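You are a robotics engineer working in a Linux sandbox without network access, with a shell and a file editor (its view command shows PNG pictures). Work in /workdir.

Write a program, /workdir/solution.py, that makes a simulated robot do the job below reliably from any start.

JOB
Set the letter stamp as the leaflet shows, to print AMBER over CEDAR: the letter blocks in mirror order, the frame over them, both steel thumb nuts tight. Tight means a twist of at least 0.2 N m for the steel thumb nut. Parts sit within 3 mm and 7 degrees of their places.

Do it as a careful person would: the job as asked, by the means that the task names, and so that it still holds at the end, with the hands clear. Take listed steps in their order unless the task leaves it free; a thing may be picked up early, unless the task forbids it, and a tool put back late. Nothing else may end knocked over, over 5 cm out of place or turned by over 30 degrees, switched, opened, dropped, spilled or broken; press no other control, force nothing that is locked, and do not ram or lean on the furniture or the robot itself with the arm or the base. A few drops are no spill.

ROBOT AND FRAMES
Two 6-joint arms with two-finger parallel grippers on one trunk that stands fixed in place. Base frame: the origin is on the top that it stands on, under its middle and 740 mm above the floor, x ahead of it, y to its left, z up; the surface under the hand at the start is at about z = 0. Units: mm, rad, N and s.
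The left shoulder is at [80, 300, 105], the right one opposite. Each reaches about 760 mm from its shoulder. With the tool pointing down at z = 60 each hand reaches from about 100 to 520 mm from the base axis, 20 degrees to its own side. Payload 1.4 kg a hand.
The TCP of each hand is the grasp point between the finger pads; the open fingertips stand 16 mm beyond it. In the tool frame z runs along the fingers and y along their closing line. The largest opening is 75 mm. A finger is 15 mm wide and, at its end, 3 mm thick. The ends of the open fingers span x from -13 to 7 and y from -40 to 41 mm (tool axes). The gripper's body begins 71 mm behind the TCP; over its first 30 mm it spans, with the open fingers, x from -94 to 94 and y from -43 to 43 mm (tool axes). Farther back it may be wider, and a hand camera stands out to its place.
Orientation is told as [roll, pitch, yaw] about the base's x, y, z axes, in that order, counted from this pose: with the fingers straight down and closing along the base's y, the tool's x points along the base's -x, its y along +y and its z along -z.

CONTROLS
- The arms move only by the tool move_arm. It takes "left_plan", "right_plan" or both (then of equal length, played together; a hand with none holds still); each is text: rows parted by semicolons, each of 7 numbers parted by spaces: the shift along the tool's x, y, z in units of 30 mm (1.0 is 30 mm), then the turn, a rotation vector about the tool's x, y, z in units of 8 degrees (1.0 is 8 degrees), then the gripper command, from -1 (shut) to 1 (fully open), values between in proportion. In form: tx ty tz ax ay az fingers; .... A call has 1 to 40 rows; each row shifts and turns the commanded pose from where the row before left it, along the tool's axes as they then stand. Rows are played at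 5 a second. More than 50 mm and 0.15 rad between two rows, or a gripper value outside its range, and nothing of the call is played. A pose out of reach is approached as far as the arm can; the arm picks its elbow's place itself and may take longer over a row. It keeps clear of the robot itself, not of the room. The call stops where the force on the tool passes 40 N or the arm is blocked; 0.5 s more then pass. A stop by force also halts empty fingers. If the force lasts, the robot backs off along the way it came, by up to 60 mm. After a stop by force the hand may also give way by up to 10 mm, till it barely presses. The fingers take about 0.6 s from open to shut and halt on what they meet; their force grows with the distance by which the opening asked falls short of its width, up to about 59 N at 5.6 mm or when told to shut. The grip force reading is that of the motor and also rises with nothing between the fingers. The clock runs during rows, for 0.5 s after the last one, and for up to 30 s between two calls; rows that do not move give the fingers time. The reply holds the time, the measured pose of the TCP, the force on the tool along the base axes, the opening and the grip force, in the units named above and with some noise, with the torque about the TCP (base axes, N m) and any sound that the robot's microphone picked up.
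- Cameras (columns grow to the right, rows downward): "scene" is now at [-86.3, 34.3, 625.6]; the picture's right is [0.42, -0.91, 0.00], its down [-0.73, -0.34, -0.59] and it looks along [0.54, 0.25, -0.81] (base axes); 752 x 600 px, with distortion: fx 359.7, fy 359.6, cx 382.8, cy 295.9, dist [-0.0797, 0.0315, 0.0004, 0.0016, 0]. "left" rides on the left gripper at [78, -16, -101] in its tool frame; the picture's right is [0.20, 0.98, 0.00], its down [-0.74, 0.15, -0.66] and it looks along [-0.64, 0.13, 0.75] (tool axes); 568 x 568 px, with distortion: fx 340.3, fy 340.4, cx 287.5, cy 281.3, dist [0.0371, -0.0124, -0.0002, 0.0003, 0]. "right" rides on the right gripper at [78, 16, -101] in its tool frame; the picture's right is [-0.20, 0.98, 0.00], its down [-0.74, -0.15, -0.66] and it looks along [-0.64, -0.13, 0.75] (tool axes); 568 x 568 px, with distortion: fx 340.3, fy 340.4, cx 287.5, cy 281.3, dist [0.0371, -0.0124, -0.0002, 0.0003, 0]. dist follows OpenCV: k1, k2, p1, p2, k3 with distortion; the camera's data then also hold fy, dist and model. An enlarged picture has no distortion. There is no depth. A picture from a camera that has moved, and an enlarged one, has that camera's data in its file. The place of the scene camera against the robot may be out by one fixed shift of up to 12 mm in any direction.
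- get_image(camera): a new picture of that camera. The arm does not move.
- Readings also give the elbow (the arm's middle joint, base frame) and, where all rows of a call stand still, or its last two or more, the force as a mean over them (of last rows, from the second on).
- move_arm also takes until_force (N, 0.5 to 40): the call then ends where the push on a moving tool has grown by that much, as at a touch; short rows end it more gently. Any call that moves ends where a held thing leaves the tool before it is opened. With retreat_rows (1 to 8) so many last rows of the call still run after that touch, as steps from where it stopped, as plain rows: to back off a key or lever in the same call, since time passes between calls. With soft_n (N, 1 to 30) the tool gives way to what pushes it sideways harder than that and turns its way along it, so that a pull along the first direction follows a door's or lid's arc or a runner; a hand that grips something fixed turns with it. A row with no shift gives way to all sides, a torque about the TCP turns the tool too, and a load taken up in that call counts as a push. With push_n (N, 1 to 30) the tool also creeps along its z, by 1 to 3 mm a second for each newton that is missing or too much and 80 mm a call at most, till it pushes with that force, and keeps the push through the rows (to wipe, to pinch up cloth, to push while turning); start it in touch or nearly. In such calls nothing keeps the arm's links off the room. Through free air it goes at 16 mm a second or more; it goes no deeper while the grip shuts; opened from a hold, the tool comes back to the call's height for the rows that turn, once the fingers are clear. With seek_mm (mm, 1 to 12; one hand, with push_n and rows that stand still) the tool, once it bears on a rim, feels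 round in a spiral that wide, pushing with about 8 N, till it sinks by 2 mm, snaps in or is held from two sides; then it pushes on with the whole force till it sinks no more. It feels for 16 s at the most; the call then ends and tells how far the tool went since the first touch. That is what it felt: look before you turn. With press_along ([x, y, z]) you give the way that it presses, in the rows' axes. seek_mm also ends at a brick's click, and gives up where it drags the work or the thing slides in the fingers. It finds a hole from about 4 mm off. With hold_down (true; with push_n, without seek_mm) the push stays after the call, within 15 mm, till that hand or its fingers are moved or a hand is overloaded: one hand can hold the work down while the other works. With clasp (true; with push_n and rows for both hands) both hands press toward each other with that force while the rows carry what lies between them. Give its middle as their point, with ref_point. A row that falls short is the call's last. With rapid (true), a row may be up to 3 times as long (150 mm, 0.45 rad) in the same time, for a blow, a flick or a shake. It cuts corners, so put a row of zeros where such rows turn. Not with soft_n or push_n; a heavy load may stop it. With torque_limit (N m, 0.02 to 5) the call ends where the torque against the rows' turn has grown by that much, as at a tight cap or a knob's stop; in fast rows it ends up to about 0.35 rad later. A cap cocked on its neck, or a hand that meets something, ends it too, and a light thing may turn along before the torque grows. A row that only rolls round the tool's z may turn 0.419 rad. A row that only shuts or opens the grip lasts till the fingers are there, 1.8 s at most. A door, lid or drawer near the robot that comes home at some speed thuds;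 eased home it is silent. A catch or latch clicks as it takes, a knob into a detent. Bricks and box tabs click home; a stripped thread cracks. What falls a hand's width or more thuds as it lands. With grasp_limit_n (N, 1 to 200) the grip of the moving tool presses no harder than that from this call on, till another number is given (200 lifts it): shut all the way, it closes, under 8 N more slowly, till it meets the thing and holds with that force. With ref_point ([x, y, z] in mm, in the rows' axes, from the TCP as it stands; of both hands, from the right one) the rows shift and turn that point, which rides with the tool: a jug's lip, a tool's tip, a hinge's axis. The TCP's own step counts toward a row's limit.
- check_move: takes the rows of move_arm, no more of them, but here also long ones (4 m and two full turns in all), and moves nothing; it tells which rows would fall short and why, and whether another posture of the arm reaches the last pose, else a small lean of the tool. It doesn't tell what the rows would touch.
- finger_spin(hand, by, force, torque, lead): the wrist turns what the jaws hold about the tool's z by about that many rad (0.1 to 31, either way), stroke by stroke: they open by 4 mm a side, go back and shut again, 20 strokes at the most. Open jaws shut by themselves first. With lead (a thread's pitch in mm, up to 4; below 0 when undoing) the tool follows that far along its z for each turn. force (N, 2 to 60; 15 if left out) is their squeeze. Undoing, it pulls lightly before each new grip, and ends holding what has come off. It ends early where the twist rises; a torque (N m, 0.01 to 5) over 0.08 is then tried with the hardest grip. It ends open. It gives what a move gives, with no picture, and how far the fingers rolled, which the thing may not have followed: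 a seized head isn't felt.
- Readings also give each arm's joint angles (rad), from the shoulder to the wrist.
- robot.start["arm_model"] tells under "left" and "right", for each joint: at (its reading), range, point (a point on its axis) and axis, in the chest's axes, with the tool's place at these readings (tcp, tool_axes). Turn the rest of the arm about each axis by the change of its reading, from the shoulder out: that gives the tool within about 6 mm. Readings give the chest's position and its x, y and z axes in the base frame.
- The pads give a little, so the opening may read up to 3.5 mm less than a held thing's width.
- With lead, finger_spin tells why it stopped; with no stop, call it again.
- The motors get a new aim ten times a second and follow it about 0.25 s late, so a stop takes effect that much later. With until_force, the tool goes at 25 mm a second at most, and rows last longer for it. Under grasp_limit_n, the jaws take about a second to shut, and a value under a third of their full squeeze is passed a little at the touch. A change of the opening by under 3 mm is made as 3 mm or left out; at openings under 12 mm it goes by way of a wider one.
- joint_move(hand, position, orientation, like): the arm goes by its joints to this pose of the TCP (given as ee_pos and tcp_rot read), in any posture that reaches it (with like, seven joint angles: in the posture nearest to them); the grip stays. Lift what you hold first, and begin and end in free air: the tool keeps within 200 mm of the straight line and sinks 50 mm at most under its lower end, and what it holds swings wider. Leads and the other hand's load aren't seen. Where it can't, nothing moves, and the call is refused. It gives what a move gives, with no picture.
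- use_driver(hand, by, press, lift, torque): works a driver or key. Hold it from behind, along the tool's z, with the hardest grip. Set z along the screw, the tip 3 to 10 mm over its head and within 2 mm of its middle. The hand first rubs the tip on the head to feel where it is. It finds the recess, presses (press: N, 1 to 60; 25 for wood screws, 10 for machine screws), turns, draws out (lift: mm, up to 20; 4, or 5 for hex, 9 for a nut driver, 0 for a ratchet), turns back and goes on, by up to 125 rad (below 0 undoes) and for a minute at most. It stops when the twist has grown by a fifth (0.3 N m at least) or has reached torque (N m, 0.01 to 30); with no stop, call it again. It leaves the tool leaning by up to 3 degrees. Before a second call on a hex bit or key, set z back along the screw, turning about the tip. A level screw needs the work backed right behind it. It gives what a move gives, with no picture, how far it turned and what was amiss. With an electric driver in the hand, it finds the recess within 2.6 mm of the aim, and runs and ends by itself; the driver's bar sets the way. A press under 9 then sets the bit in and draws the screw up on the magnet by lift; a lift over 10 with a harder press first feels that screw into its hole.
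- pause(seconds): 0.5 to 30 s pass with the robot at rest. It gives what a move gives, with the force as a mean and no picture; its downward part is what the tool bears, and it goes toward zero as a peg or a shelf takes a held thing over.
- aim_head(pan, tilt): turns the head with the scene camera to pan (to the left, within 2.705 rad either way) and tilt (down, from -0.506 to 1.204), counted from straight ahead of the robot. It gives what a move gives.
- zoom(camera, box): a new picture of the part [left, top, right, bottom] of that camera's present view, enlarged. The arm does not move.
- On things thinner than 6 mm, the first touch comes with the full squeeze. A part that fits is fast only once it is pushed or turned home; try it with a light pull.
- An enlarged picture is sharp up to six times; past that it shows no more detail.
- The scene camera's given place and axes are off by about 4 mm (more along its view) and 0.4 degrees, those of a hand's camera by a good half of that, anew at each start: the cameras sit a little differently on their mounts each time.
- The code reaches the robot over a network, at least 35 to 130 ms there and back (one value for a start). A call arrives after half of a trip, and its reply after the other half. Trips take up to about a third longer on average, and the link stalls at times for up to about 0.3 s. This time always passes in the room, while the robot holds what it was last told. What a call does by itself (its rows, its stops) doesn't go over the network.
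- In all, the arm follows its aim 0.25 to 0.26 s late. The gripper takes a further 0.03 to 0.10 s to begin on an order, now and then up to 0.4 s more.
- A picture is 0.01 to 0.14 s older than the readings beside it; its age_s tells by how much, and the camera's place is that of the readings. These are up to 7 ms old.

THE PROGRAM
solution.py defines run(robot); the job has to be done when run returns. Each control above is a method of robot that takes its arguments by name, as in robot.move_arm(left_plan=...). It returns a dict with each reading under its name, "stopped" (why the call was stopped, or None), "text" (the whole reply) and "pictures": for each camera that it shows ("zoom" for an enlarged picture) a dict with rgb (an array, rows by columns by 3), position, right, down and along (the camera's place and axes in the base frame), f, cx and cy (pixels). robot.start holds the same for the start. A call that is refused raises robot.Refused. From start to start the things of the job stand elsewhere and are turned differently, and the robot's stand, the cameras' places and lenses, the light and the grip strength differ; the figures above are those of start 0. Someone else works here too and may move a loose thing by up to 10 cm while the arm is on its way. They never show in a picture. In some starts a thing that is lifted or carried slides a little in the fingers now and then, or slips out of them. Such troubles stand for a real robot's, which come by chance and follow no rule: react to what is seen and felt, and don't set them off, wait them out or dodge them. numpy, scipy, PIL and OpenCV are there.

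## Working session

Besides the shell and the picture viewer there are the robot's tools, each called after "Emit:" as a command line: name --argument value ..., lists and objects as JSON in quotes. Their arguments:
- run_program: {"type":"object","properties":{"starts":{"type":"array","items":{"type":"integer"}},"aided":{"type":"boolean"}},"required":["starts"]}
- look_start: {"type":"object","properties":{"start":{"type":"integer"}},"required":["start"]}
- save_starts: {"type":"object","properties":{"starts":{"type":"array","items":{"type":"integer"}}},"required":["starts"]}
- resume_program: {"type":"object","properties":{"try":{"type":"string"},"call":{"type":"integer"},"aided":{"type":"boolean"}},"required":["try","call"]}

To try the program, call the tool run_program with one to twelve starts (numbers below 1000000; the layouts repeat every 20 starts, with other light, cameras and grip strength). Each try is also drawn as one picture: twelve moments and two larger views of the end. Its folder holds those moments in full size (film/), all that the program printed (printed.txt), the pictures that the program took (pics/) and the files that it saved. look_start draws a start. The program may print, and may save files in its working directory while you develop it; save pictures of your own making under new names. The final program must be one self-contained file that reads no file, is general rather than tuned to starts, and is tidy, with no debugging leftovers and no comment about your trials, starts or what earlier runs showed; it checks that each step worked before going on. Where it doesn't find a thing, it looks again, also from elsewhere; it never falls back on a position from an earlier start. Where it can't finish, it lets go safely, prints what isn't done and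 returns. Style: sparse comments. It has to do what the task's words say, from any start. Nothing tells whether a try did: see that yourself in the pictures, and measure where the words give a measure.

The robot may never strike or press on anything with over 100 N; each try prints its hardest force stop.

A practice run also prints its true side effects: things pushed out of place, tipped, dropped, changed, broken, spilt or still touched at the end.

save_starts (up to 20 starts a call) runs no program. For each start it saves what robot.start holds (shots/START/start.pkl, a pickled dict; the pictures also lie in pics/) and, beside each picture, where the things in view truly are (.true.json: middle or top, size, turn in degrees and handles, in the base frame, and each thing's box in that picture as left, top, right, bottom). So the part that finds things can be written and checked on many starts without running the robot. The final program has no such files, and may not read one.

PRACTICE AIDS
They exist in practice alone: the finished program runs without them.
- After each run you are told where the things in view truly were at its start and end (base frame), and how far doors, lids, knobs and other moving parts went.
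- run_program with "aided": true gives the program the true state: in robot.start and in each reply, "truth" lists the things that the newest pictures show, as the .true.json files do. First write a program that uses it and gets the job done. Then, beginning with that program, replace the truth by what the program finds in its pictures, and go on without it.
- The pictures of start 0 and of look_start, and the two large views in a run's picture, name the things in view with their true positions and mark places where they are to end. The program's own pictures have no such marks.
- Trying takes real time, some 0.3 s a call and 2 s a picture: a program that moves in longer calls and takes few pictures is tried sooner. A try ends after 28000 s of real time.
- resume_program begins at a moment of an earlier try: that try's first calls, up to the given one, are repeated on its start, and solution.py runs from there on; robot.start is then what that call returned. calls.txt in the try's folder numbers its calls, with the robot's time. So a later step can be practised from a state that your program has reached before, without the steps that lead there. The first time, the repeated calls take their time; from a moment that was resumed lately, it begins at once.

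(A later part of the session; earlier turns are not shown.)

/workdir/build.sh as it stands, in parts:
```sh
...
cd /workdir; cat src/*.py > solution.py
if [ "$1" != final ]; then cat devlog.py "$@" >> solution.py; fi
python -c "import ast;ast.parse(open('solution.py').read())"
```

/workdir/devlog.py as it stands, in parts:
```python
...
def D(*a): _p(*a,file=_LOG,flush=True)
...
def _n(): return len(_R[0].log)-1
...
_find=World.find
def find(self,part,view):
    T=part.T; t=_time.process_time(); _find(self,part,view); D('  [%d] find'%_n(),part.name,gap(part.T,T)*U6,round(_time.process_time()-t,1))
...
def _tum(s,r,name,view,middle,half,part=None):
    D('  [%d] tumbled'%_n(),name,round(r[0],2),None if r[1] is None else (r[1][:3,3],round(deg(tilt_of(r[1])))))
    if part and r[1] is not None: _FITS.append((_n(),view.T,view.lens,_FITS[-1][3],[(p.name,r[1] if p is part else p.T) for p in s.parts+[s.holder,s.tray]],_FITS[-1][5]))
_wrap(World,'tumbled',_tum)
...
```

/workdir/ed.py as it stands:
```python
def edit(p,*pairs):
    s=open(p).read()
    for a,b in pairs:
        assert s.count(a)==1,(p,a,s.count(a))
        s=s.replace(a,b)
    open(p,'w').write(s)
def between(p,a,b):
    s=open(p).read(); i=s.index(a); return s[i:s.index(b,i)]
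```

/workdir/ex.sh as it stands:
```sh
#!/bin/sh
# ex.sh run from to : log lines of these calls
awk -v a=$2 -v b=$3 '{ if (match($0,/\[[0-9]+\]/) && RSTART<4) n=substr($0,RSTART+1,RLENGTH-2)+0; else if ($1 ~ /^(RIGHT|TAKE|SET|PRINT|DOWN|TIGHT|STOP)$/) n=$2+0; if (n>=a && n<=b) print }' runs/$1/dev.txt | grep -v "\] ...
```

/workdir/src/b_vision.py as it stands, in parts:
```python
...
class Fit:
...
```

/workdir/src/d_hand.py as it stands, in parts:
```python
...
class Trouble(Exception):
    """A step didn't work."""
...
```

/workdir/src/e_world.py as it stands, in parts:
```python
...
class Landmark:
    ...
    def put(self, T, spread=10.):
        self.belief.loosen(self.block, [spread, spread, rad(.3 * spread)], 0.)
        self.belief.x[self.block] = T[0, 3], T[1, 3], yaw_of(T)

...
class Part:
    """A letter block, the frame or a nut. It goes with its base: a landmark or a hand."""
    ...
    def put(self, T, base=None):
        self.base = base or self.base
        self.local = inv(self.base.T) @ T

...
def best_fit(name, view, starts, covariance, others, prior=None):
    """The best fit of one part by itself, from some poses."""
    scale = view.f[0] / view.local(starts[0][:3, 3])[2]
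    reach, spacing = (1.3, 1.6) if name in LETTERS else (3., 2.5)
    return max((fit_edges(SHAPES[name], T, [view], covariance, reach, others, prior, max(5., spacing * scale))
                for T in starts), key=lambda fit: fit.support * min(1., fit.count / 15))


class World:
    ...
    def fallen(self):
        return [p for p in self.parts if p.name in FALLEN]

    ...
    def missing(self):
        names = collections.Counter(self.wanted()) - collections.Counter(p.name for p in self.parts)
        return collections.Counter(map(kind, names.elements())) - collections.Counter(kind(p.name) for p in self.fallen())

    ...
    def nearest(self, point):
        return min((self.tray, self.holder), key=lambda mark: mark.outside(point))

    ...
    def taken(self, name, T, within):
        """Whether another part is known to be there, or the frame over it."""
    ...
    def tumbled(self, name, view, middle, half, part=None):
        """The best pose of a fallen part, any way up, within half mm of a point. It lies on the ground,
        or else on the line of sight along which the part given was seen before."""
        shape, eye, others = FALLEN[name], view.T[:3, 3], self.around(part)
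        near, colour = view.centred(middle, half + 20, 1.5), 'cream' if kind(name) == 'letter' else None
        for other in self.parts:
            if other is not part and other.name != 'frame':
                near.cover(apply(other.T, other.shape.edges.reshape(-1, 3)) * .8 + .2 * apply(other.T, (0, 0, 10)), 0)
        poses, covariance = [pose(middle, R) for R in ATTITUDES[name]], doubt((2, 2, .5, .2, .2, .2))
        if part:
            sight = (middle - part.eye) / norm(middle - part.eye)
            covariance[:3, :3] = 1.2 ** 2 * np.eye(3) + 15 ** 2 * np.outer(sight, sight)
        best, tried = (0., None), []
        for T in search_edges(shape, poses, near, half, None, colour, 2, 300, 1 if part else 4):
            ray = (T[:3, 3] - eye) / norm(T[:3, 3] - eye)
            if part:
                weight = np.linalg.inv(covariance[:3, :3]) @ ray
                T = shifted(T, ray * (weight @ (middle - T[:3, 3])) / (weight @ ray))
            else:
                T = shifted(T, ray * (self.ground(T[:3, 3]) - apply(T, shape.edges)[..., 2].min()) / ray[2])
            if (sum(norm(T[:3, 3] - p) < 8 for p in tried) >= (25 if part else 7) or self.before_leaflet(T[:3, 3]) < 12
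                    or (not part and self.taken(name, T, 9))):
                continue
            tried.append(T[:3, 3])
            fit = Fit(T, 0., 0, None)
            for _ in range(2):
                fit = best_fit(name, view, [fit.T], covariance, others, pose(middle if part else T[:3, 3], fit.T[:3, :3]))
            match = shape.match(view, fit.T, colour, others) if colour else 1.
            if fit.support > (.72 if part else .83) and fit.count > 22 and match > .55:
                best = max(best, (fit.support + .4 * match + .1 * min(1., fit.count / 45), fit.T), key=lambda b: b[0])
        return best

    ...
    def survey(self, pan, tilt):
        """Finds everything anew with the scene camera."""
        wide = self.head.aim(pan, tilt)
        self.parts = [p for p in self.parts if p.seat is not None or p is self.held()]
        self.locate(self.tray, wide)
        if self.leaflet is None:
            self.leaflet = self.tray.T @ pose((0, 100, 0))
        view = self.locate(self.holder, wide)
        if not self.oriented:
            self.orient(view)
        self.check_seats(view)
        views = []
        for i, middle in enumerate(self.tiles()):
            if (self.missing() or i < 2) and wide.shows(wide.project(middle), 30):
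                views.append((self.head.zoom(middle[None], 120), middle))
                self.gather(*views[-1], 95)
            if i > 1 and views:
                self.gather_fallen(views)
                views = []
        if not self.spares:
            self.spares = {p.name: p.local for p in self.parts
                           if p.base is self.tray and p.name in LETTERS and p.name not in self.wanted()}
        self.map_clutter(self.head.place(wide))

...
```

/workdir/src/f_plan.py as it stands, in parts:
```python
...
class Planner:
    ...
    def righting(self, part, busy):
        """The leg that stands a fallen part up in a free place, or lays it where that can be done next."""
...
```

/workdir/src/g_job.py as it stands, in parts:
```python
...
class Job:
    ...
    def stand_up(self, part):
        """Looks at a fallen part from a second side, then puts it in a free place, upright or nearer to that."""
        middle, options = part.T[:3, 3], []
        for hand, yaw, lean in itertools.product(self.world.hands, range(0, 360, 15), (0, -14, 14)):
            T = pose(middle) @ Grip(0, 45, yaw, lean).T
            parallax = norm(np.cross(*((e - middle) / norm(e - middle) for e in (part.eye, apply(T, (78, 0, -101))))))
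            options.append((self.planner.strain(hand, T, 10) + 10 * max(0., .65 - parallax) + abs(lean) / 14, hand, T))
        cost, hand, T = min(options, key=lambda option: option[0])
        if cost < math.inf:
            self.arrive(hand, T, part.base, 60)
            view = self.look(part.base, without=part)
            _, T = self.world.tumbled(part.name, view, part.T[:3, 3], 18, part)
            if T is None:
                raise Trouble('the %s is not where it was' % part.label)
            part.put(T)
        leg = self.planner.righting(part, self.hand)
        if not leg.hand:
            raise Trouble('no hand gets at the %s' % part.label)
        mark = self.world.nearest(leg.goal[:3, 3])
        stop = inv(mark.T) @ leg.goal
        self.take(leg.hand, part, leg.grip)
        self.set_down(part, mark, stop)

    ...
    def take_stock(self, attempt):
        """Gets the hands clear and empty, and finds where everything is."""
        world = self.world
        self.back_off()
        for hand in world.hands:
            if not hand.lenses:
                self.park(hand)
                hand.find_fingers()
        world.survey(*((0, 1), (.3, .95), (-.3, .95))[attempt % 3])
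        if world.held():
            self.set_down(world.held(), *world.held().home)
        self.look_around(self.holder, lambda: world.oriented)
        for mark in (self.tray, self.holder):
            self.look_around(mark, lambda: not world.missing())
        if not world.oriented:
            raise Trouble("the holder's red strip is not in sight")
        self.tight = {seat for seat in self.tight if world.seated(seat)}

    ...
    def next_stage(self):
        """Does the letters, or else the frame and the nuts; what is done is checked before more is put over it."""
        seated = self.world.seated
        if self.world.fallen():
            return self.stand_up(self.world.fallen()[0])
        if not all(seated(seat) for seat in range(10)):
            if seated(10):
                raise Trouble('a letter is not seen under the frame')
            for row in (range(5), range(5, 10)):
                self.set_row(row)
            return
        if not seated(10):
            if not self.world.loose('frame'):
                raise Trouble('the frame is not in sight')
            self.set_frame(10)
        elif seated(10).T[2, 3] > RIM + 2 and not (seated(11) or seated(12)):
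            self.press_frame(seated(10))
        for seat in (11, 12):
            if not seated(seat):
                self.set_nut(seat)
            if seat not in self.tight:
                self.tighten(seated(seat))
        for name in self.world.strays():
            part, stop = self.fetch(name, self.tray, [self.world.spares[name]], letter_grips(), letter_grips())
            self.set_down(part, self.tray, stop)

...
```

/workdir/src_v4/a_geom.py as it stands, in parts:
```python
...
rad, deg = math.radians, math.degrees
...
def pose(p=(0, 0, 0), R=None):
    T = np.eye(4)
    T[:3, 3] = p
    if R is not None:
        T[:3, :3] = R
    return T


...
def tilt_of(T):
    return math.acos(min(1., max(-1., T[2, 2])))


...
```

```bash
cd /workdir && cat > /tmp/e3.py <<'E'
from ed import *
W='src/e_world.py'
edit(W,
('''        """The best pose of a fallen part, any way up, within half mm of a point. It lies on the ground,
        or else on the line of sight along which the part given was seen before."""''','''        """Scores and poses of fallen parts, any way up, within half mm of a point. They lie on the ground,
        or else on the line of sight along which the part given was seen before."""'''),
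("        best, tried = (0., None), []\n","        found, tried = [], []\n"),
(between(W,"            fit = Fit(T, 0., 0, None)","    def find(self"),
'''            anchor = middle if part else T[:3, 3]
            fit = best_fit(name, view, [T], covariance, others, pose(anchor, T[:3, :3]))
            if fit.support > .62:
                fit = best_fit(name, view, [fit.T], covariance, others, pose(anchor, fit.T[:3, :3]))
            match = shape.match(view, fit.T, colour, others) if colour else 1.
            if fit.support > (.72 if part else .83) and fit.count > 22 and match > .55:
                found.append((fit.support + .4 * match + .1 * min(1., fit.count / 45), fit.T, eye))
        return found

    def gather_fallen(self, views):
        """Looks for what is still missing in any pose, in some pictures of places."""
        for name in (name for name in FALLEN if kind(name) in self.missing()):
            found = [one for view, middle in views for one in self.tumbled(name, view, middle, 95)]
            for _, T, eye in sorted(found, key=lambda one: -one[0]):
                if kind(name) in self.missing() and not self.taken(name, T, 12):
                    self.parts.append(Part(name, T, self.nearest(T[:3, 3]), eye=eye))
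                    self.upset = True

'''),
("            if (self.missing() or i < 2) and wide","            if (i < 2 or self.missing() and (i < 3 or not self.fallen())) and wide"))
edit('src/g_job.py',
('''            _, T = self.world.tumbled(part.name, view, part.T[:3, 3], 18, part)
            if T is None:
                raise Trouble('the %s is not where it was' % part.label)
            part.put(T)
''','''            found = self.world.tumbled(part.name, view, part.T[:3, 3], 18, part)
            if not found:
                raise Trouble('the %s is not where it was' % part.label)
            part.put(max(found, key=lambda one: one[0])[1])
'''),
("lambda: not world.missing())","lambda: world.fallen() or not world.missing())"),
('''        if self.world.fallen():
            return self.stand_up(self.world.fallen()[0])
''','''        if self.world.fallen():
            return self.stand_up(min(self.world.fallen(), key=lambda part: self.planner.righting(part, self.hand).cost))
'''))
edit('devlog.py',("""    D('  [%d] tumbled'%_n(),name,round(r[0],2),None if r[1] is None else (r[1][:3,3],round(deg(tilt_of(r[1])))))
""","""    r=max(r,key=lambda o:o[0],default=(0,None))
    if r[0] or part: D('  [%d] tumbled'%_n(),name,round(r[0],2),None if r[1] is None else (r[1][:3,3],round(deg(tilt_of(r[1])))))
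"""))
E
PYTHONPATH=. python /tmp/e3.py && ./build.sh && sed -n 435,442p runs/027_start37/calls.txt | cut -c1-100; sed -n 98,102p runs/028_start28/calls.txt | cut -c1-100
```

```text
435 936.1 s move_arm
436 937.5 s move_arm
437 938.3 s move_arm
438 944.4 s move_arm
439 945.5 s aim_head
440 946.5 s pause
441 946.6 s get_image
442 947.0 s zoom
98 186.8 s move_arm
99 192.6 s move_arm
100 193.7 s aim_head
101 194.8 s pause
102 194.9 s get_image
```

Emit:
resume_program --try "027_start37" --call 438

```text
start 37: the program ran to its end; ended at 1284 s after 186 calls; force stops 1, the hardest at 44 N; side effects: none; picture: runs/029_start37/film.png
truly, at the start (base frame, mm): brass letter holder middle [146.0, -117.0, 21.0], turned 151.0 degrees; letter a middle [370.0, -6.0, 19.0], turned -85.0 degrees; letter a middle [373.0, -48.0, 19.0], turned -85.0 degrees; letter b middle [376.0, -90.0, 19.0], turned -85.0 degrees; letter c middle [380.0, -131.0, 19.0], turned -85.0 degrees; letter d middle [383.0, -173.0, 19.0], turned -85.0 degrees; letter e middle [386.0, -215.0, 19.0], turned -85.0 degrees; letter e middle [390.0, -257.0, 19.0], turned -85.0 degrees; letter m middle [333.0, -93.0, 19.0], turned -85.0 degrees; letter r middle [339.0, -177.0, 19.0], turned -85.0 degrees; letter r middle [343.0, -219.0, 19.0], turned -85.0 degrees; locking frame middle [433.0, -67.0, 21.0], turned -85.0 degrees; steel thumb nut middle [442.0, -185.0, 14.0], turned 95.0 degrees; steel thumb nut middle [447.0, -242.0, 14.0], turned 95.0 degrees; letter t middle [346.0, -261.0, 19.0], turned -85.0 degrees; long divider middle [398.0, 190.0, 29.0], turned -90.0 degrees
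truly, at the end (base frame, mm): brass letter holder middle [177.0, -110.0, 21.0], turned 111.0 degrees; letter a middle [198.0, -118.0, 25.0], turned 111.0 degrees; letter a middle [150.0, -87.0, 25.0], turned 111.0 degrees; letter b middle [161.0, -116.0, 25.0], turned 111.0 degrees; letter c middle [182.0, -75.0, 25.0], turned 111.0 degrees; letter d middle [193.0, -104.0, 25.0], turned 111.0 degrees; letter e middle [187.0, -89.0, 25.0], turned 111.0 degrees; letter e middle [166.0, -131.0, 25.0], turned 111.0 degrees; letter m middle [155.0, -101.0, 25.0], turned 111.0 degrees; letter r middle [172.0, -145.0, 25.0], turned 111.0 degrees; letter r middle [204.0, -133.0, 25.0], turned 111.0 degrees; locking frame middle [177.0, -111.0, 24.0], turned -69.0 degrees; steel thumb nut middle [199.0, -170.0, 35.0], turned 90.0 degrees; steel thumb nut middle [403.0, -215.0, 14.0], turned 86.0 degrees; mould pipe middle [253.0, -425.0, 50.0], turned -90.0 degrees; mould pipe middle [343.0, -425.0, 50.0], turned -90.0 degrees
Looking again: the holder is not in sight
Looking again: the holder is not in sight
Looking again: the fallen nut is not where it was
Looking again: the right hand stopped: stopped in row 4 (right hand): the force on the tool passed its limit at 44 N (the rea
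Looking again: the holder is not in sight
Looking again: the holder is not in sight
Looking again: the holder is not in sight
Looking again: the holder is not in sight
Looking again: the holder is not in sight
Looking again: the holder is not in sight
Looking again: the holder is not in sight
Looking again: the holder is not in sight
Looking again: the holder is not in sight
Looking again: the holder is not in sight
Looking again: the holder is not in sight
Looking again: the holder is not in sight
Not done: the letter R is not in its place; the letter E is not in its place; the letter B is not in its place; the lett
calls 187 pics 92
```

```bash
cd /workdir && ./ex.sh 029_start37 0 105 150 | grep -v "gather" | cut -c1-150 | head -60; grep survey runs/029_start37/dev.txt | cut -c1-900 | sed 's/[A-Z]([^)]*) //g'
```

```text
fingers left True [1.01 1.24 2.09 -0. -0.01 -0.02]
fingers right True [-0.09 0.21 0.72 -0.21 -0.04 0.13]
 [8] sight head tray [-5.23, -1.44, -0.9 , 0.14, -0.32, -1.13]), 0.97, 212) 0.3
 [9] sight head holder None 0.4
 [10] sight head holder None 1.0
PRINT 10 Looking again: the holder is not in sight
 [14] sight head tray [3.93, -0.72, -0.99, 0.33, -0.35, 0.24]), 0.92, 227) 0.2
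 [15] sight head holder None 0.4
 [16] sight head holder None 1.0
PRINT 16 Looking again: the holder is not in sight
 [20] sight head tray [-2.86, -0.19, -0.42, 0.3 , -0.19, 0.12]), 0.93, 235) 0.2
 [21] sight head holder [6.73, -5.56, 4.23, 0.06, 0.35, -1.04]), 0.71, 309) 0.5
 [21] orient False -28.04152818987086
 [21] seat 10 frame False [-2.28 1.68 -1.06 -1.21 -1.26 0.34] 0.89 328 
 [21] seat 12 nut False [-0.04 0.1 -4.2 -0.14 0. -0. ] 0.86 60 
 [24] tumbled fallen nut 1.36 [391.6 , -217.24, 18.22]), 41)
 [24] tumbled fallen nut 1.46 [209.04, -148.24, 31.24]), 2)
 survey E(157.6,-140.1,12.0,-28) L(331.6,-48.1,6.2,-85) P(339.6,-132.8,6.2,-85) K(327.8,-5.8,6.2,-85) T(351.4,-260.4,6.2,-85) frame(148.6,-115.4,21.0,
 [26] sight left holder [8.84, 19.77, -3.88, 3.1 , 3.44, -0.18]), 0.79, 289) 7.7
 [26] orient True 151.9007420559653
RIGHT 26 fallen nut left cost 5.3 w 25.4 phi 0 pick [-0.02 0.03 -1. ] put [0. 0. -1.] at [130. -30. 9.6] tilt 0
RIGHT 26 fallen nut right cost 6.9 w 25.4 phi 30 pick [-0.18 -0.15 -0.97] put [0.24 0. -0.97] at [400. -210. 17.48] tilt 16
 [30] sight right holder [18.26, -5.49, 4.74, -4.34, -0.38, 4.82]), 0.81, 249) 10.8
 [32] sight right holder [-0.37, -0.93, 2.29, -0.08, 0.22, -0.49]), 0.68, 307) 1.3
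 [32] tumbled fallen nut 0 None
PRINT 32 Looking again: the fallen nut is not where it was
 [41] sight head tray [0.43, 0.2 , 1. , 0.29, -0.68, 0.15]), 0.94, 230) 0.2
 [42] sight head holder None 0.6
 [43] sight head holder [10.18, -8.34, 3.22, 0.15, 0.1 , -1.01]), 0.71, 310) 0.6
 [43] seat 10 frame False [-2.05 1.68 -1.37 -0.67 -1.1 0.27] 0.89 325 
 [43] seat 11 nut False [-0.02 0.18 -4.75 -0.41 0.13 -0. ] 0.89 60 
 [46] tumbled fallen nut 1.47 [215.11, -146.37, 32.33]), 4)
 survey M(137.1,-124.2,12.0,152) L(337.5,-46.9,6.2,-85) P(345.7,-131.4,6.2,-85) K(333.4,-4.7,6.2,-85) T(358.1,-258.8,6.2,-85) frame(155.6,-114.1,21.0,
RIGHT 46 fallen nut right cost 8.1 w 25.4 phi 15 pick [0.21 -0.06 -0.98] put [0.24 -0. -0.97] at [370. -180. 15.93] tilt 1
 [48] sight right holder [-2.88, -2.49, -0.26, -0.18, -0.08, 0.43]), 0.78, 350) 0.9
 [50] sight right holder [-0.18, 0.16, -0.03, -0.03, 0.09, 0.03]), 0.86, 302) 0.3
 [50] tumbled fallen nut 1.43 [209.97, -144.1 , 37.81]), 4)
RIGHT 50 fallen nut right cost 1.1 w 25.4 phi 0 pick [0. -0.07 -1. ] put [0. 0. -1.] at [370. -180. 15.8] tilt 0
TAKE 50 fallen nut right lean 0
 [52] sight right holder [-1.23, 3.89, -2.7 , 0.34, -0.24, 0.33]), 0.84, 350) 0.8
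 [52] find fallen nut [0.39 0.81 -0.09 3.08 -1.11 -0.5 ] 0.2
 [54] sight right holder [-0.86, 0.77, -0.04, 0.19, 0.03, 0.16]), 0.88, 348) 0.4
 [54] find fallen nut [0.2 -0.18 -0.15 0.37 -0.28 -0.61] 0.2
 [54] settled [0.28 0.68 -1.12 0.94 -0.29 -0.88]
 [56] grip 24.8 True
 [57] sight right holder [-0.1 , 0.57, -0.47, 0.11, 0.01, 0.06]), 0.92, 365) 0.2
 [58] in_hand fallen nut standing [-0.42 -0.11 0.76 -0.03 -0.27 0. ] 0.85 55
DOWN 58 fallen nut slid 0.0
 STOP 60 stopped in row 4 (right hand): the force on the tool passed its limit at 44 N 
PRINT 60 Looking again: the right hand stopped: stopped in row 4 (right hand): the force on the tool passed its limit at 44 N 
 [67] sight head tray [8.27, 10.4 , -0.6 , -0.04, -0.34, 0.65]), 0.94, 230) 0.2
 [68] sight head holder None 0.7
 [69] sight head holder None 0.7
 [70] sight head holder None 1.0
PRINT 70 Looking again: the holder is not in sight
 [77] sight head tray [6.53, -1.13, -1.17, -0.4 , -0.41, -0.19]), 0.97, 219) 0.2
 [78] sight head holder None 0.5
 [79] sight head holder None 0.5
 [80] sight head holder None 1.0
PRINT 80 Looking again: the holder is not in sight
  survey frame(148.6,-115.4,21.0,-28) fallen nut(209.0,-148.2,31.2,1) fallen nut(391.6,-217.2,18.2,10) holder(151.8,-117.7,0.0,-28) tray(397.0,-130.7,0.0,-85)
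  survey frame(155.6,-114.1,21.0,-28) fallen nut(215.1,-146.4,32.3,0) holder(158.9,-116.5,0.0,152) tray(400.8,-129.4,0.0,-84)
```

```bash
cd /workdir && ls && wc -l src/*.py && cat build.sh && cat src/a_geom.py
```

```text
base0.py
build.sh
dev.py
dev.txt
devlog.py
dimfit.py
ed.py
ex.sh
exp_arm.py
lg.sh
mont.py
multi.py
pics
replay.py
runs
shots
show.py
sm.sh
solution.py
src
src_old
src_v2
src_v3
src_v4
start0
summ.py
t1.py
t2.py
t3.py
t4.py
t5.py
t6.py
t7.py
t8.py
t9.py
u1.py
u10.py
u11.py
u12.py
u13.py
u14.py
u15.py
u2.py
u3.py
u4.py
u5.py
u6.py
u7.py
u8.py
u9.py
v1.py
v2.py
v3.py
w1.py
w10.py
w11.py
w12.py
w13.py
w14.py
w15.py
w16.py
w17.py
w18.py
w19.py
w2.py
w3.py
w4.py
w5.py
w6.py
w7.py
w8.py
w9.py
x1.py
x2.py
x3.py
x4.py
x5.py
x_done.py
y1.py
y2.py
y3.py
   145 src/a_geom.py
   329 src/b_vision.py
   225 src/c_parts.py
   259 src/d_hand.py
   507 src/e_world.py
   169 src/f_plan.py
   444 src/g_job.py
  2078 total
#!/bin/sh
cd /workdir; cat src/*.py > solution.py
if [ "$1" != final ]; then cat devlog.py "$@" >> solution.py; fi
python -c "import ast;ast.parse(open('solution.py').read())"
"""Sets a letter stamp to print AMBER over CEDAR: letter blocks, locking frame, two thumb nuts."""
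import cmath
import collections
import itertools
import math

import cv2
import numpy as np
from scipy.spatial.transform import Rotation

rad, deg = math.radians, math.degrees
UP = np.array([0., 0., 1.])
TOOL_DOWN = np.diag([-1., 1., -1.])


# ---------------------------------------------------------------- poses

def pose(p=(0, 0, 0), R=None):
    T = np.eye(4)
    T[:3, 3] = p
    if R is not None:
        T[:3, :3] = R
    return T


def turn(v):
    return cv2.Rodrigues(np.asarray(v, float))[0]


def turn_vector(R):
    return Rotation.from_matrix(R[:3, :3]).as_rotvec()


def flat(x, y, z, yaw):
    return pose((x, y, z), turn((0, 0, yaw)))


def hand_down(x, y, z, yaw):
    return pose((x, y, z), turn((0, 0, yaw)) @ TOOL_DOWN)


def inv(T):
    return pose(-T[:3, :3].T @ T[:3, 3], T[:3, :3].T)


def apply(T, P):
    return np.asarray(P, float) @ T[:3, :3].T + T[:3, 3]


def shifted(T, d):
    return pose(T[:3, 3] + d, T[:3, :3])


def nudged(T, d):
    """T shifted by d[:3] and turned about its own origin by d[3:], in the outer axes."""
    return pose(T[:3, 3] + d[:3], turn(d[3:]) @ T[:3, :3])


def gap(A, B):
    """The nudge that takes B to A."""
    return np.r_[A[:3, 3] - B[:3, 3], turn_vector(A[:3, :3] @ B[:3, :3].T)]


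def yaw_of(T):
    return math.atan2(T[1, 0], T[0, 0])


def hand_yaw(T):
    return math.atan2(-T[0, 1], T[1, 1])


def tilt_of(T):
    return math.acos(min(1., max(-1., T[2, 2])))


def wrap(a, period=2 * math.pi):
    return (a + period / 2) % period - period / 2


def norm(v):
    return float(np.linalg.norm(v))


def steps(half, step):
    n = int(half / step + .5)
    return np.arange(-n, n + 1) * step


class Chain:
    """Kinematics of one arm."""

    def __init__(self, model, chest):
        self.used = [i for i, a in enumerate(model['axis']) if norm(a) > .5]
        self.zero = np.array(model['at'])[self.used]
        self.range = np.array(model['range'])[self.used]
        self.point = apply(chest, np.array(model['point'])[self.used])
        self.axis = np.array(model['axis'])[self.used] @ chest[:3, :3].T
        self.axis /= np.linalg.norm(self.axis, axis=1, keepdims=True)
        axes = Rotation.from_matrix(np.array(model['tool_axes']).T).as_matrix()
        self.tool = chest @ pose(model['tcp'], axes)
        self.across = np.cross(self.axis[5], self.axis[4])
        self.wrist = apply(inv(self.tool), self.point[5] + self.axis[5] * ((self.point[4] - self.point[5]) @ self.axis[5]))

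    def forward(self, q):
        """The tool's pose and its Jacobian."""
        T, points, axes = np.eye(4), [], []
        for angle, p, a in zip(q - self.zero, self.point, self.axis):
            points.append(apply(T, p))
            axes.append(T[:3, :3] @ a)
            R = turn(a * angle)
            T = T @ pose(p - R @ p, R)
        T = T @ self.tool
        axes = np.array(axes)
        return T, np.vstack([np.cross(axes, T[:3, 3] - np.array(points)).T, axes.T])

    def solve(self, T):
        """Joint angles for a pose, elbow up, and how far the tightest joint is from its limit (below 0: too far)."""
        pitch_axis, yaw_axis, roll_axis = self.axis[[1, 4, 5]]
        ahead = np.array([pitch_axis[1], -pitch_axis[0], 0])
        wrist = apply(T, self.wrist) - self.point[0]
        bearing = wrap(math.atan2(wrist[1], wrist[0]) - math.atan2(ahead[1], ahead[0]))
        R = turn(-bearing * UP) @ T[:3, :3] @ self.tool[:3, :3].T
        yaw = math.asin(np.clip(pitch_axis @ roll_axis, -1, 1)) - math.asin(np.clip(pitch_axis @ R @ roll_axis, -1, 1))
        yawed = turn(yaw_axis * yaw)

        def planar(v):
            return complex(v @ ahead, -v[2])

        pitch = cmath.phase(planar(R @ roll_axis) / planar(yawed @ roll_axis))
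        roll = (turn(pitch_axis * pitch) @ yawed).T @ R @ yaw_axis
        roll = math.atan2(roll @ self.across, roll @ yaw_axis)
        upper, fore = planar(self.point[2] - self.point[1]), planar(self.point[3] - self.point[2])
        reach = (complex(math.hypot(wrist[0], wrist[1]), -wrist[2]) - planar(self.point[1] - self.point[0])
                 - planar(apply(self.tool, self.wrist) - self.point[3]) * cmath.exp(1j * pitch))
        bend = (abs(reach) ** 2 - abs(upper) ** 2 - abs(fore) ** 2) / (2 * abs(upper) * abs(fore))
        elbow = math.acos(np.clip(bend, -1, 1)) - cmath.phase(fore / upper)
        shoulder = cmath.phase(reach / (upper + fore * cmath.exp(1j * elbow)))
        q = self.zero + (bearing * self.axis[0, 2], shoulder, elbow, pitch - shoulder - elbow, yaw, roll)
        return q, float(min(np.minimum(q - self.range[:, 0], self.range[:, 1] - q).min(), 3 * (.97 - abs(bend))))

    def nearest(self, T):
        """T, or a pose near it if a joint would pass its limit."""
        q = self.solve(T)[0]
        within = np.clip(q, self.range[:, 0] + .012, self.range[:, 1] - .012)
        return nudged(T, self.forward(q)[1] @ (within - q)) if 0 < norm(within - q) < .2 else T
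```

```bash
cd /workdir && cat src/b_vision.py
```

```text
# ---------------------------------------------------------------- pictures and edge fitting

class View:
    """One picture with its camera."""

    def __init__(self, pic, blur=.7):
        axes = np.array([pic['right'], pic['down'], pic['along']], float).T
        self.T = self.given = pose(pic['position'], Rotation.from_matrix(axes).as_matrix())
        self.f = np.array([pic['f'], pic.get('fy', pic['f'])])
        self.c = np.array([pic['cx'], pic['cy']])
        self.dist = np.array(pic['dist'], float) if pic.get('dist') is not None else np.zeros(5)
        self.rgb = cv2.GaussianBlur(np.asarray(pic['rgb'], np.float32)[..., :3], (0, 0), blur)
        self.tone = np.log(self.rgb + 25)
        self.grey = self.tone.mean(2)
        self.h, self.w = self.rgb.shape[:2]
        self.free = np.ones((self.h, self.w), np.uint8)
        self.maps, self.lens = {}, 'wide'

    def colour(self, name):
        """A map from -1 to 1 of how much each pixel looks like brass, wood, red paint or a letter block."""
        if name not in self.maps:
            tone = np.log(self.rgb + 8)
            a, b = tone[..., 0] - tone[..., 1] - .05, tone[..., 1] - tone[..., 2] - .09
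            margins = {'brass': (b - .45, .6 * b - a), 'red': (a - .3, a - b - .25),
                       'wood': (a - .17, b - .1, a - .55 * b, 2.2 * b - a),
                       'cream': (.17 - a, .4 - b, (self.grey - np.median(self.grey) - .05) / 4)}[name]
            self.maps[name] = np.clip(np.min(margins, 0) / .06, -1, 1)
        return self.maps[name]

    def local(self, P):
        return (np.asarray(P, float) - self.T[:3, 3]) @ self.T[:3, :3]

    def pixels(self, C):
        z = np.maximum(C[..., 2], 1.)
        x, y = np.clip(C[..., 0] / z, -1.8, 1.8), np.clip(C[..., 1] / z, -1.8, 1.8)
        k1, k2, p1, p2, _ = self.dist
        r2 = x * x + y * y
        s = 1 + (k1 + k2 * np.minimum(r2, 2.)) * np.minimum(r2, 2.)
        return np.stack([x * s + 2 * p1 * x * y + p2 * (r2 + 2 * x * x),
                         y * s + p1 * (r2 + 2 * y * y) + 2 * p2 * x * y], -1) * self.f + self.c

    def project(self, P):
        return self.pixels(self.local(P))

    def on_level(self, uv, z):
        """Where the rays through pixels meet the level z."""
        K = np.array([[self.f[0], 0, self.c[0]], [0, self.f[1], self.c[1]], [0, 0, 1]])
        xy = cv2.undistortPoints(np.asarray(uv, float).reshape(-1, 1, 2), K, self.dist)[:, 0]
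        d = np.c_[xy, np.ones(len(xy))] @ self.T[:3, :3].T
        return self.T[:3, 3] + d * ((z - self.T[2, 3]) / np.minimum(d[:, 2], -1e-3))[:, None]

    def sample(self, image, uv):
        uv = np.asarray(uv, np.float32)
        grid = uv.reshape(-1, 2)
        n = len(grid)
        grid = np.resize(grid, (n // 512 + 1, 512, 2))
        out = cv2.remap(image, grid, None, cv2.INTER_LINEAR, borderMode=cv2.BORDER_REPLICATE)
        return out.reshape((-1,) + image.shape[2:])[:n].reshape(uv.shape[:-1] + image.shape[2:])

    def shows(self, uv, margin=2):
        u, v = np.rint(uv[..., 0]).astype(int), np.rint(uv[..., 1]).astype(int)
        inside = (u >= margin) & (u < self.w - margin) & (v >= margin) & (v < self.h - margin)
        return inside & (self.free[np.clip(v, 0, self.h - 1), np.clip(u, 0, self.w - 1)] > 0)

    def plan(self, middle, half, scale):
        """The level of a point, half mm around it, as seen from straight above with scale pixels to the mm."""
        n, height = int(half * scale), 1e5
        X, Y = np.meshgrid(np.arange(-n, n + 1) / scale, np.arange(n, -n - 1, -1) / scale)
        uv = self.project(middle + np.stack([X, Y, 0 * X], -1))
        plan = View(dict(rgb=self.sample(self.rgb, uv), position=middle + height * UP, f=scale * height, cx=n, cy=n,
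                         right=(1, 0, 0), down=(0, -1, 0), along=-UP), blur=.3)
        plan.free = self.shows(uv).astype(np.uint8)
        return plan

    def centred(self, point, half, scale):
        """What lies half mm around a point, as a camera turned to it would see it with scale pixels to the mm."""
        n, eye = int(half * scale), self.T[:3, 3]
        along = (point - eye) / norm(point - eye)
        R = turn(np.cross(self.T[:3, 2], along) / np.sinc(math.acos(min(1., self.T[:3, 2] @ along)) / math.pi)) @ self.T[:3, :3]
        X, Y = np.meshgrid(*[np.arange(-n, n + 1) / scale] * 2)
        uv = self.project(point + X[..., None] * R[:, 0] + Y[..., None] * R[:, 1])
        view = View(dict(rgb=self.sample(self.rgb, uv), position=eye, f=scale * norm(point - eye), cx=n, cy=n,
                         right=R[:, 0], down=R[:, 1], along=R[:, 2]), blur=.3)
        view.free = self.shows(uv).astype(np.uint8)
        return view

    def cover(self, P, grow=2):
        """Leaves out the part of the picture that the hull of the points P fills."""
        hull = cv2.convexHull(np.rint(self.project(P)).astype(np.int32))
        cv2.fillConvexPoly(self.free, hull, 0)
        cv2.polylines(self.free, [hull], True, 0, max(1, int(2 * grow)))


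def box_corners(lo, hi):
    return np.array([[x, y, z] for x in (lo[0], hi[0]) for y in (lo[1], hi[1]) for z in (lo[2], hi[2])], float)


def loop(points):
    return [(points[i - 1], points[i]) for i in range(len(points))]


def rectangle(x, y, half_x, half_y, z):
    return loop([(x - half_x, y - half_y, z), (x + half_x, y - half_y, z),
                 (x + half_x, y + half_y, z), (x - half_x, y + half_y, z)])


def circle(x, y, r, z, n=16):
    r *= 1 / math.cos(math.pi / n)
    return loop([(x + r * math.cos(a), y + r * math.sin(a), z) for a in np.arange(n) * 2 * math.pi / n])


def uprights(half_x, half_y, z0, z1):
    return [((x, y, z0), (x, y, z1)) for x in (-half_x, half_x) for y in (-half_y, half_y)]


def grid(xs, ys, z, sign):
    return [(x, y, z, sign) for x in xs for y in ys]


class Shape:
    """A part as straight edges, upright cylinders (x, y, r, z0, z1), boxes that hide things, and spots
    (x, y, z, sign) that do or don't have the colour of what it stands on."""

    def __init__(self, edges=(), boxes=(), posts=(), spots=(), frames=None):
        self.edges = np.array(edges, float).reshape(-1, 2, 3)
        self.boxes = np.array(boxes, float).reshape(-1, 2, 3)
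        self.posts = np.array(posts, float).reshape(-1, 5)
        self.spots = np.array(spots, float).reshape(-1, 4)
        self.frames = np.array([np.eye(4)] * len(self.boxes) if frames is None else frames).reshape(-1, 4, 4)
        self.rough, self.top = self, self.edges[..., 2].max(initial=0)

    @staticmethod
    def joined(members):
        edges, boxes, posts, spots, frames = [], [], [], [], []
        for shape, T in ((shape.rough, T) for shape, T in members):
            edges += list(apply(T, shape.edges))
            boxes += list(shape.boxes)
            frames += list(shape.frames @ inv(T))
            spots += [(*apply(T, s[:3]), s[3]) for s in shape.spots]
            for x, y, r, z0, z1 in shape.posts:
                a, b = apply(T, [(x, y, z0), (x, y, z1)])
                if b[2] - a[2] > .9 * (z1 - z0):
                    posts.append((a[0], a[1], r, a[2], b[2]))
        return Shape(edges, boxes, posts, spots, frames)

    def hides(self, P, eye):
        """Which of the points P are hidden from the eye."""
        both = np.vstack([P, eye]) @ self.frames[:, :3, :3].transpose(0, 2, 1) + self.frames[:, None, :3, 3]
        P, d = both[:, :-1], both[:, -1:] - both[:, :-1]
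        d = np.where(np.abs(d) < 1e-9, 1e-9, d)
        a, b = (self.boxes[:, :1] + .05 - P) / d, (self.boxes[:, 1:] - .05 - P) / d
        near, far = np.minimum(a, b).max(2), np.maximum(a, b).min(2)
        return ((far > np.maximum(near, 0)) & (near < 1)).any(0)

    def distance(self, P):
        """How near the points P come to the boxes."""
        P = P @ self.frames[:, :3, :3].transpose(0, 2, 1) + self.frames[:, None, :3, 3]
        return np.linalg.norm(P - np.clip(P, self.boxes[:, :1], self.boxes[:, 1:]), axis=2).min(initial=99)

    def outline(self, eye):
        edges = [self.edges]
        for x, y, r, z0, z1 in self.posts:
            toward = math.atan2(eye[1] - y, eye[0] - x)
            spread = math.acos(min(1., r / max(r, math.hypot(eye[0] - x, eye[1] - y))))
            arc = [(x + r * math.cos(a), y + r * math.sin(a)) for a in toward + np.linspace(-spread, spread, 9)]
            edges.append([((*p, z0), (*p, z1)) for p in (arc[0], arc[-1])])
            edges.append([((*a, z0), (*b, z0)) for a, b in zip(arc, arc[1:])])
        return np.concatenate(edges)

    def visible(self, P, view, T, others):
        W, eye = apply(T, P), view.T[:3, 3]
        keep = view.shows(view.project(W), 4) & (view.local(W)[:, 2] > 20)
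        keep[keep] = ~self.hides(P[keep], apply(inv(T), eye))
        if others is not None:
            keep[keep] = ~others.hides(W[keep], eye)
        return keep

    def marks(self, view, T, others=None, spacing=12):
        """Short visible pieces of the edges: their middles and half-lengths, in the part's axes."""
        edges = self.outline(apply(inv(T), view.T[:3, 3]))
        ends = view.project(apply(T, edges))
        length = np.linalg.norm(ends[:, 1] - ends[:, 0], axis=1)
        count = np.clip(np.rint(length / spacing), 1, 60).astype(int) * (length > 3)
        which = np.repeat(np.arange(len(edges)), count)
        step = (edges[which, 1] - edges[which, 0]) / count[which, None]
        rank = np.arange(len(which)) - np.repeat(np.cumsum(count) - count, count)
        P = edges[which, 0] + step * (rank + .5)[:, None]
        keep = self.visible(P, view, T, others)
        return P[keep], step[keep] * .4

    def seen_spots(self, view, T, others=None):
        spots = self.spots[self.visible(self.spots[:, :3], view, T, others)]
        return view.project(apply(T, spots[:, :3])), spots[:, 3]

    def match(self, view, T, colour, others=None):
        """The share of the spots that have the colour expected."""
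        uv, sign = self.seen_spots(view, T, others)
        return float((sign * view.sample(view.colour(colour), uv)).mean() + 1) / 2 if len(uv) else 0.


def edge_profiles(view, W, half, reach):
    """Edge strength across each piece, and how its place across changes with a shift of the piece."""
    uv = view.project(W)
    along = view.project(W + half) - uv
    across = along[:, ::-1] * [1, -1] / np.maximum(np.linalg.norm(along, axis=1, keepdims=True), 1e-6)
    step = .5 if reach <= 8 else 1.
    offsets = np.arange(-reach - step, reach + step + .01, step)
    grid = (uv[:, None, None] + across[:, None, None] * offsets[None, :, None, None]
            + along[:, None, None] * np.linspace(-1, 1, 5)[None, None, :, None])
    line = view.sample(view.tone, grid).mean(2)
    strength = np.linalg.norm(line[:, 2:] - line[:, :-2], axis=2) / (2 * step)
    strength *= view.shows(grid[:, 1:-1, 2])
    slope = np.stack([((view.project(W + e) - uv) * across).sum(1) for e in np.eye(3) * .1], 1) * 10
    return offsets[1:-1], strength, slope


def edge_peaks(offsets, strength):
    """The few strongest edges on each profile: places and weights."""
    a, b, c = strength[:, :-2], strength[:, 1:-1], strength[:, 2:]
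    height = np.where((b > a) & (b >= c) & (a > 0) & (c > 0), b, 0)
    place = offsets[1:-1] + (offsets[1] - offsets[0]) * .5 * (a - c) / np.minimum(a - 2 * b + c, -1e-9)
    best = np.argsort(-height, axis=1)[:, :6]
    height, place = np.take_along_axis(height, best, 1), np.take_along_axis(place, best, 1)
    weight = height ** 2 / (height ** 2 + .03 ** 2) * np.sqrt(height / (height[:, :1] + 1e-9))
    return np.where(height > 0, place, 0), weight


class Fit:
    def __init__(self, T, support, count, information):
        self.T, self.support, self.count, self.information, self.pull = T, support, count, information, None


def doubt(spread, T=np.eye(4)):
    """The covariance of a nudge, from its spread along and about the axes of T (mm and rad)."""
    axes = np.kron(np.eye(2), T[:3, :3])
    return axes @ np.diag(np.square(spread)) @ axes.T


def fit_edges(shape, T, views, covariance, reach, others=None, prior=None, spacing=12):
    """Moves a part from the pose T till its edges lie on those in the pictures, searching reach mm wide."""
    prior = T if prior is None else prior
    stiffness = np.linalg.inv(covariance)
    support, count, H = 0., 0, np.zeros((6, 6))
    for width in (reach, reach * .55, reach * .3, reach * .15, 0):
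        rows, places, weights, widths = [], [], [], []
        for view in views:
            P, half = shape.marks(view, T, others, spacing)
            if len(P) < 3:
                continue
            W = apply(T, P)
            pixels = max(3., min(60., width * view.f[0] / np.median(view.local(W)[:, 2])))
            offsets, strength, slope = edge_profiles(view, W, half @ T[:3, :3].T, math.ceil(pixels) + 1)
            place, weight = edge_peaks(offsets, strength)
            rows.append(np.c_[slope, np.cross(W - T[:3, 3], slope)])
            places.append(place)
            weights.append(weight)
            widths.append(np.full(len(P), pixels))
        if not rows:
            return Fit(T, 0., 0, H)
        J, place, weight, widths = (np.concatenate(a) for a in (rows, places, weights, widths))
        start, d = gap(T, prior), np.zeros(6)
        for scale in (.55, .5, .45, .4, .35, .3, .3, .3):
            sigma = widths * scale
            miss = place - (J @ d)[:, None]
            vote = weight * np.exp(-.5 * (miss / sigma[:, None]) ** 2)
            total = vote.sum(1)
            trust = total / (total + .15) / sigma ** 2 / 4
            H = (J * trust[:, None]).T @ J
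            pull = J.T @ (trust * (vote * miss).sum(1) / (total + 1e-9))
            d += np.linalg.solve(H + stiffness, pull - stiffness @ (start + d))
        T = nudged(T, d)
        support, count = float(np.minimum(vote.max(1) * 2, 1).mean()), len(J)
    return Fit(T, support, count, H)


def edge_maps(view, slack):
    """For eight directions: how much of an edge lies within some pixels, above the local average."""
    if slack not in view.maps:
        tone = cv2.GaussianBlur(view.tone, (0, 0), .8)
        gx, gy = (cv2.Sobel(tone, cv2.CV_32F, *o, scale=1 / 8) for o in ((1, 0), (0, 1)))
        xx, xy, yy = (gx * gx).sum(2), (gx * gy).sum(2), (gy * gy).sum(2)
        clear = cv2.erode(view.free, np.ones((3, 3), np.uint8))
        disc = cv2.getStructuringElement(cv2.MORPH_ELLIPSE, (2 * slack + 1,) * 2)
        view.maps[slack] = []
        for a in np.arange(8) * math.pi / 8:
            c, s = math.cos(a), math.sin(a)
            power = xx * c * c + 2 * xy * c * s + yy * s * s
            edge = power / (power + .025 ** 2) * (power / (xx + yy + 1e-12)) ** 4 * clear
            edge = cv2.blur(cv2.dilate(edge, disc), (slack + 1, slack + 1))
            view.maps[slack].append((edge - .7 * cv2.blur(edge, (41, 41))) * view.free)
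    return view.maps[slack]


def variants(T, yaws, lifts=(0,)):
    return [nudged(T, np.array([0, 0, lift, 0, 0, yaw])) for yaw in yaws for lift in lifts]


def search_edges(shape, poses, view, span, others=None, colour=None, slack=3, keep=4, each=2):
    """The likeliest poses of a part within span mm of those given, best first."""
    maps, found = list(edge_maps(view, slack)), []
    if colour:
        maps.append(cv2.blur(view.colour(colour), (5, 5)) * view.free)
    n = max(2, int(min(220, span * view.f[0] / max(50., view.local(poses[0][:3, 3])[2]))))
    maps = [cv2.copyMakeBorder(m, n, n, n, n, cv2.BORDER_CONSTANT, value=0) for m in maps]
    for U in poses:
        P, half = shape.marks(view, U, others, 9)
        if len(P) < 8:
            continue
        uv = view.project(apply(U, P))
        along = view.project(apply(U, P + half)) - uv
        kind = np.rint(np.arctan2(along[:, 0], -along[:, 1]) / (math.pi / 8)).astype(int) % 8
        terms = [(maps[k], p, 1 / len(P)) for p, k in zip(uv, kind)]
        if colour:
            spots, signs = shape.seen_spots(view, U, others)
            terms += [(maps[8], p, .4 * sign / len(signs)) for p, sign in zip(spots, signs)]
        score = np.zeros((2 * n + 1, 2 * n + 1), np.float32)
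        for image, p, weight in terms:
            u, v = np.rint(p).astype(int)
            score = cv2.scaleAdd(image[v:v + 2 * n + 1, u:u + 2 * n + 1], weight, score)
        middle, eye = uv.mean(0), view.T[:3, 3]
        for _ in range(each):
            _, best, _, (u, v) = cv2.minMaxLoc(score)
            cv2.circle(score, (u, v), 4 * slack, -1e3, -1)
            a, b = (np.r_[(m - view.c) / view.f, 1] for m in (middle, middle + (u - n, v - n)))
            R = turn(view.T[:3, :3] @ np.cross(a, b) / norm(a) / norm(b))
            found.append((best, pose(eye + R @ (U[:3, 3] - eye), R @ U[:3, :3])))
    return [T for _, T in sorted(found, key=lambda f: -f[0])[:keep]]
```

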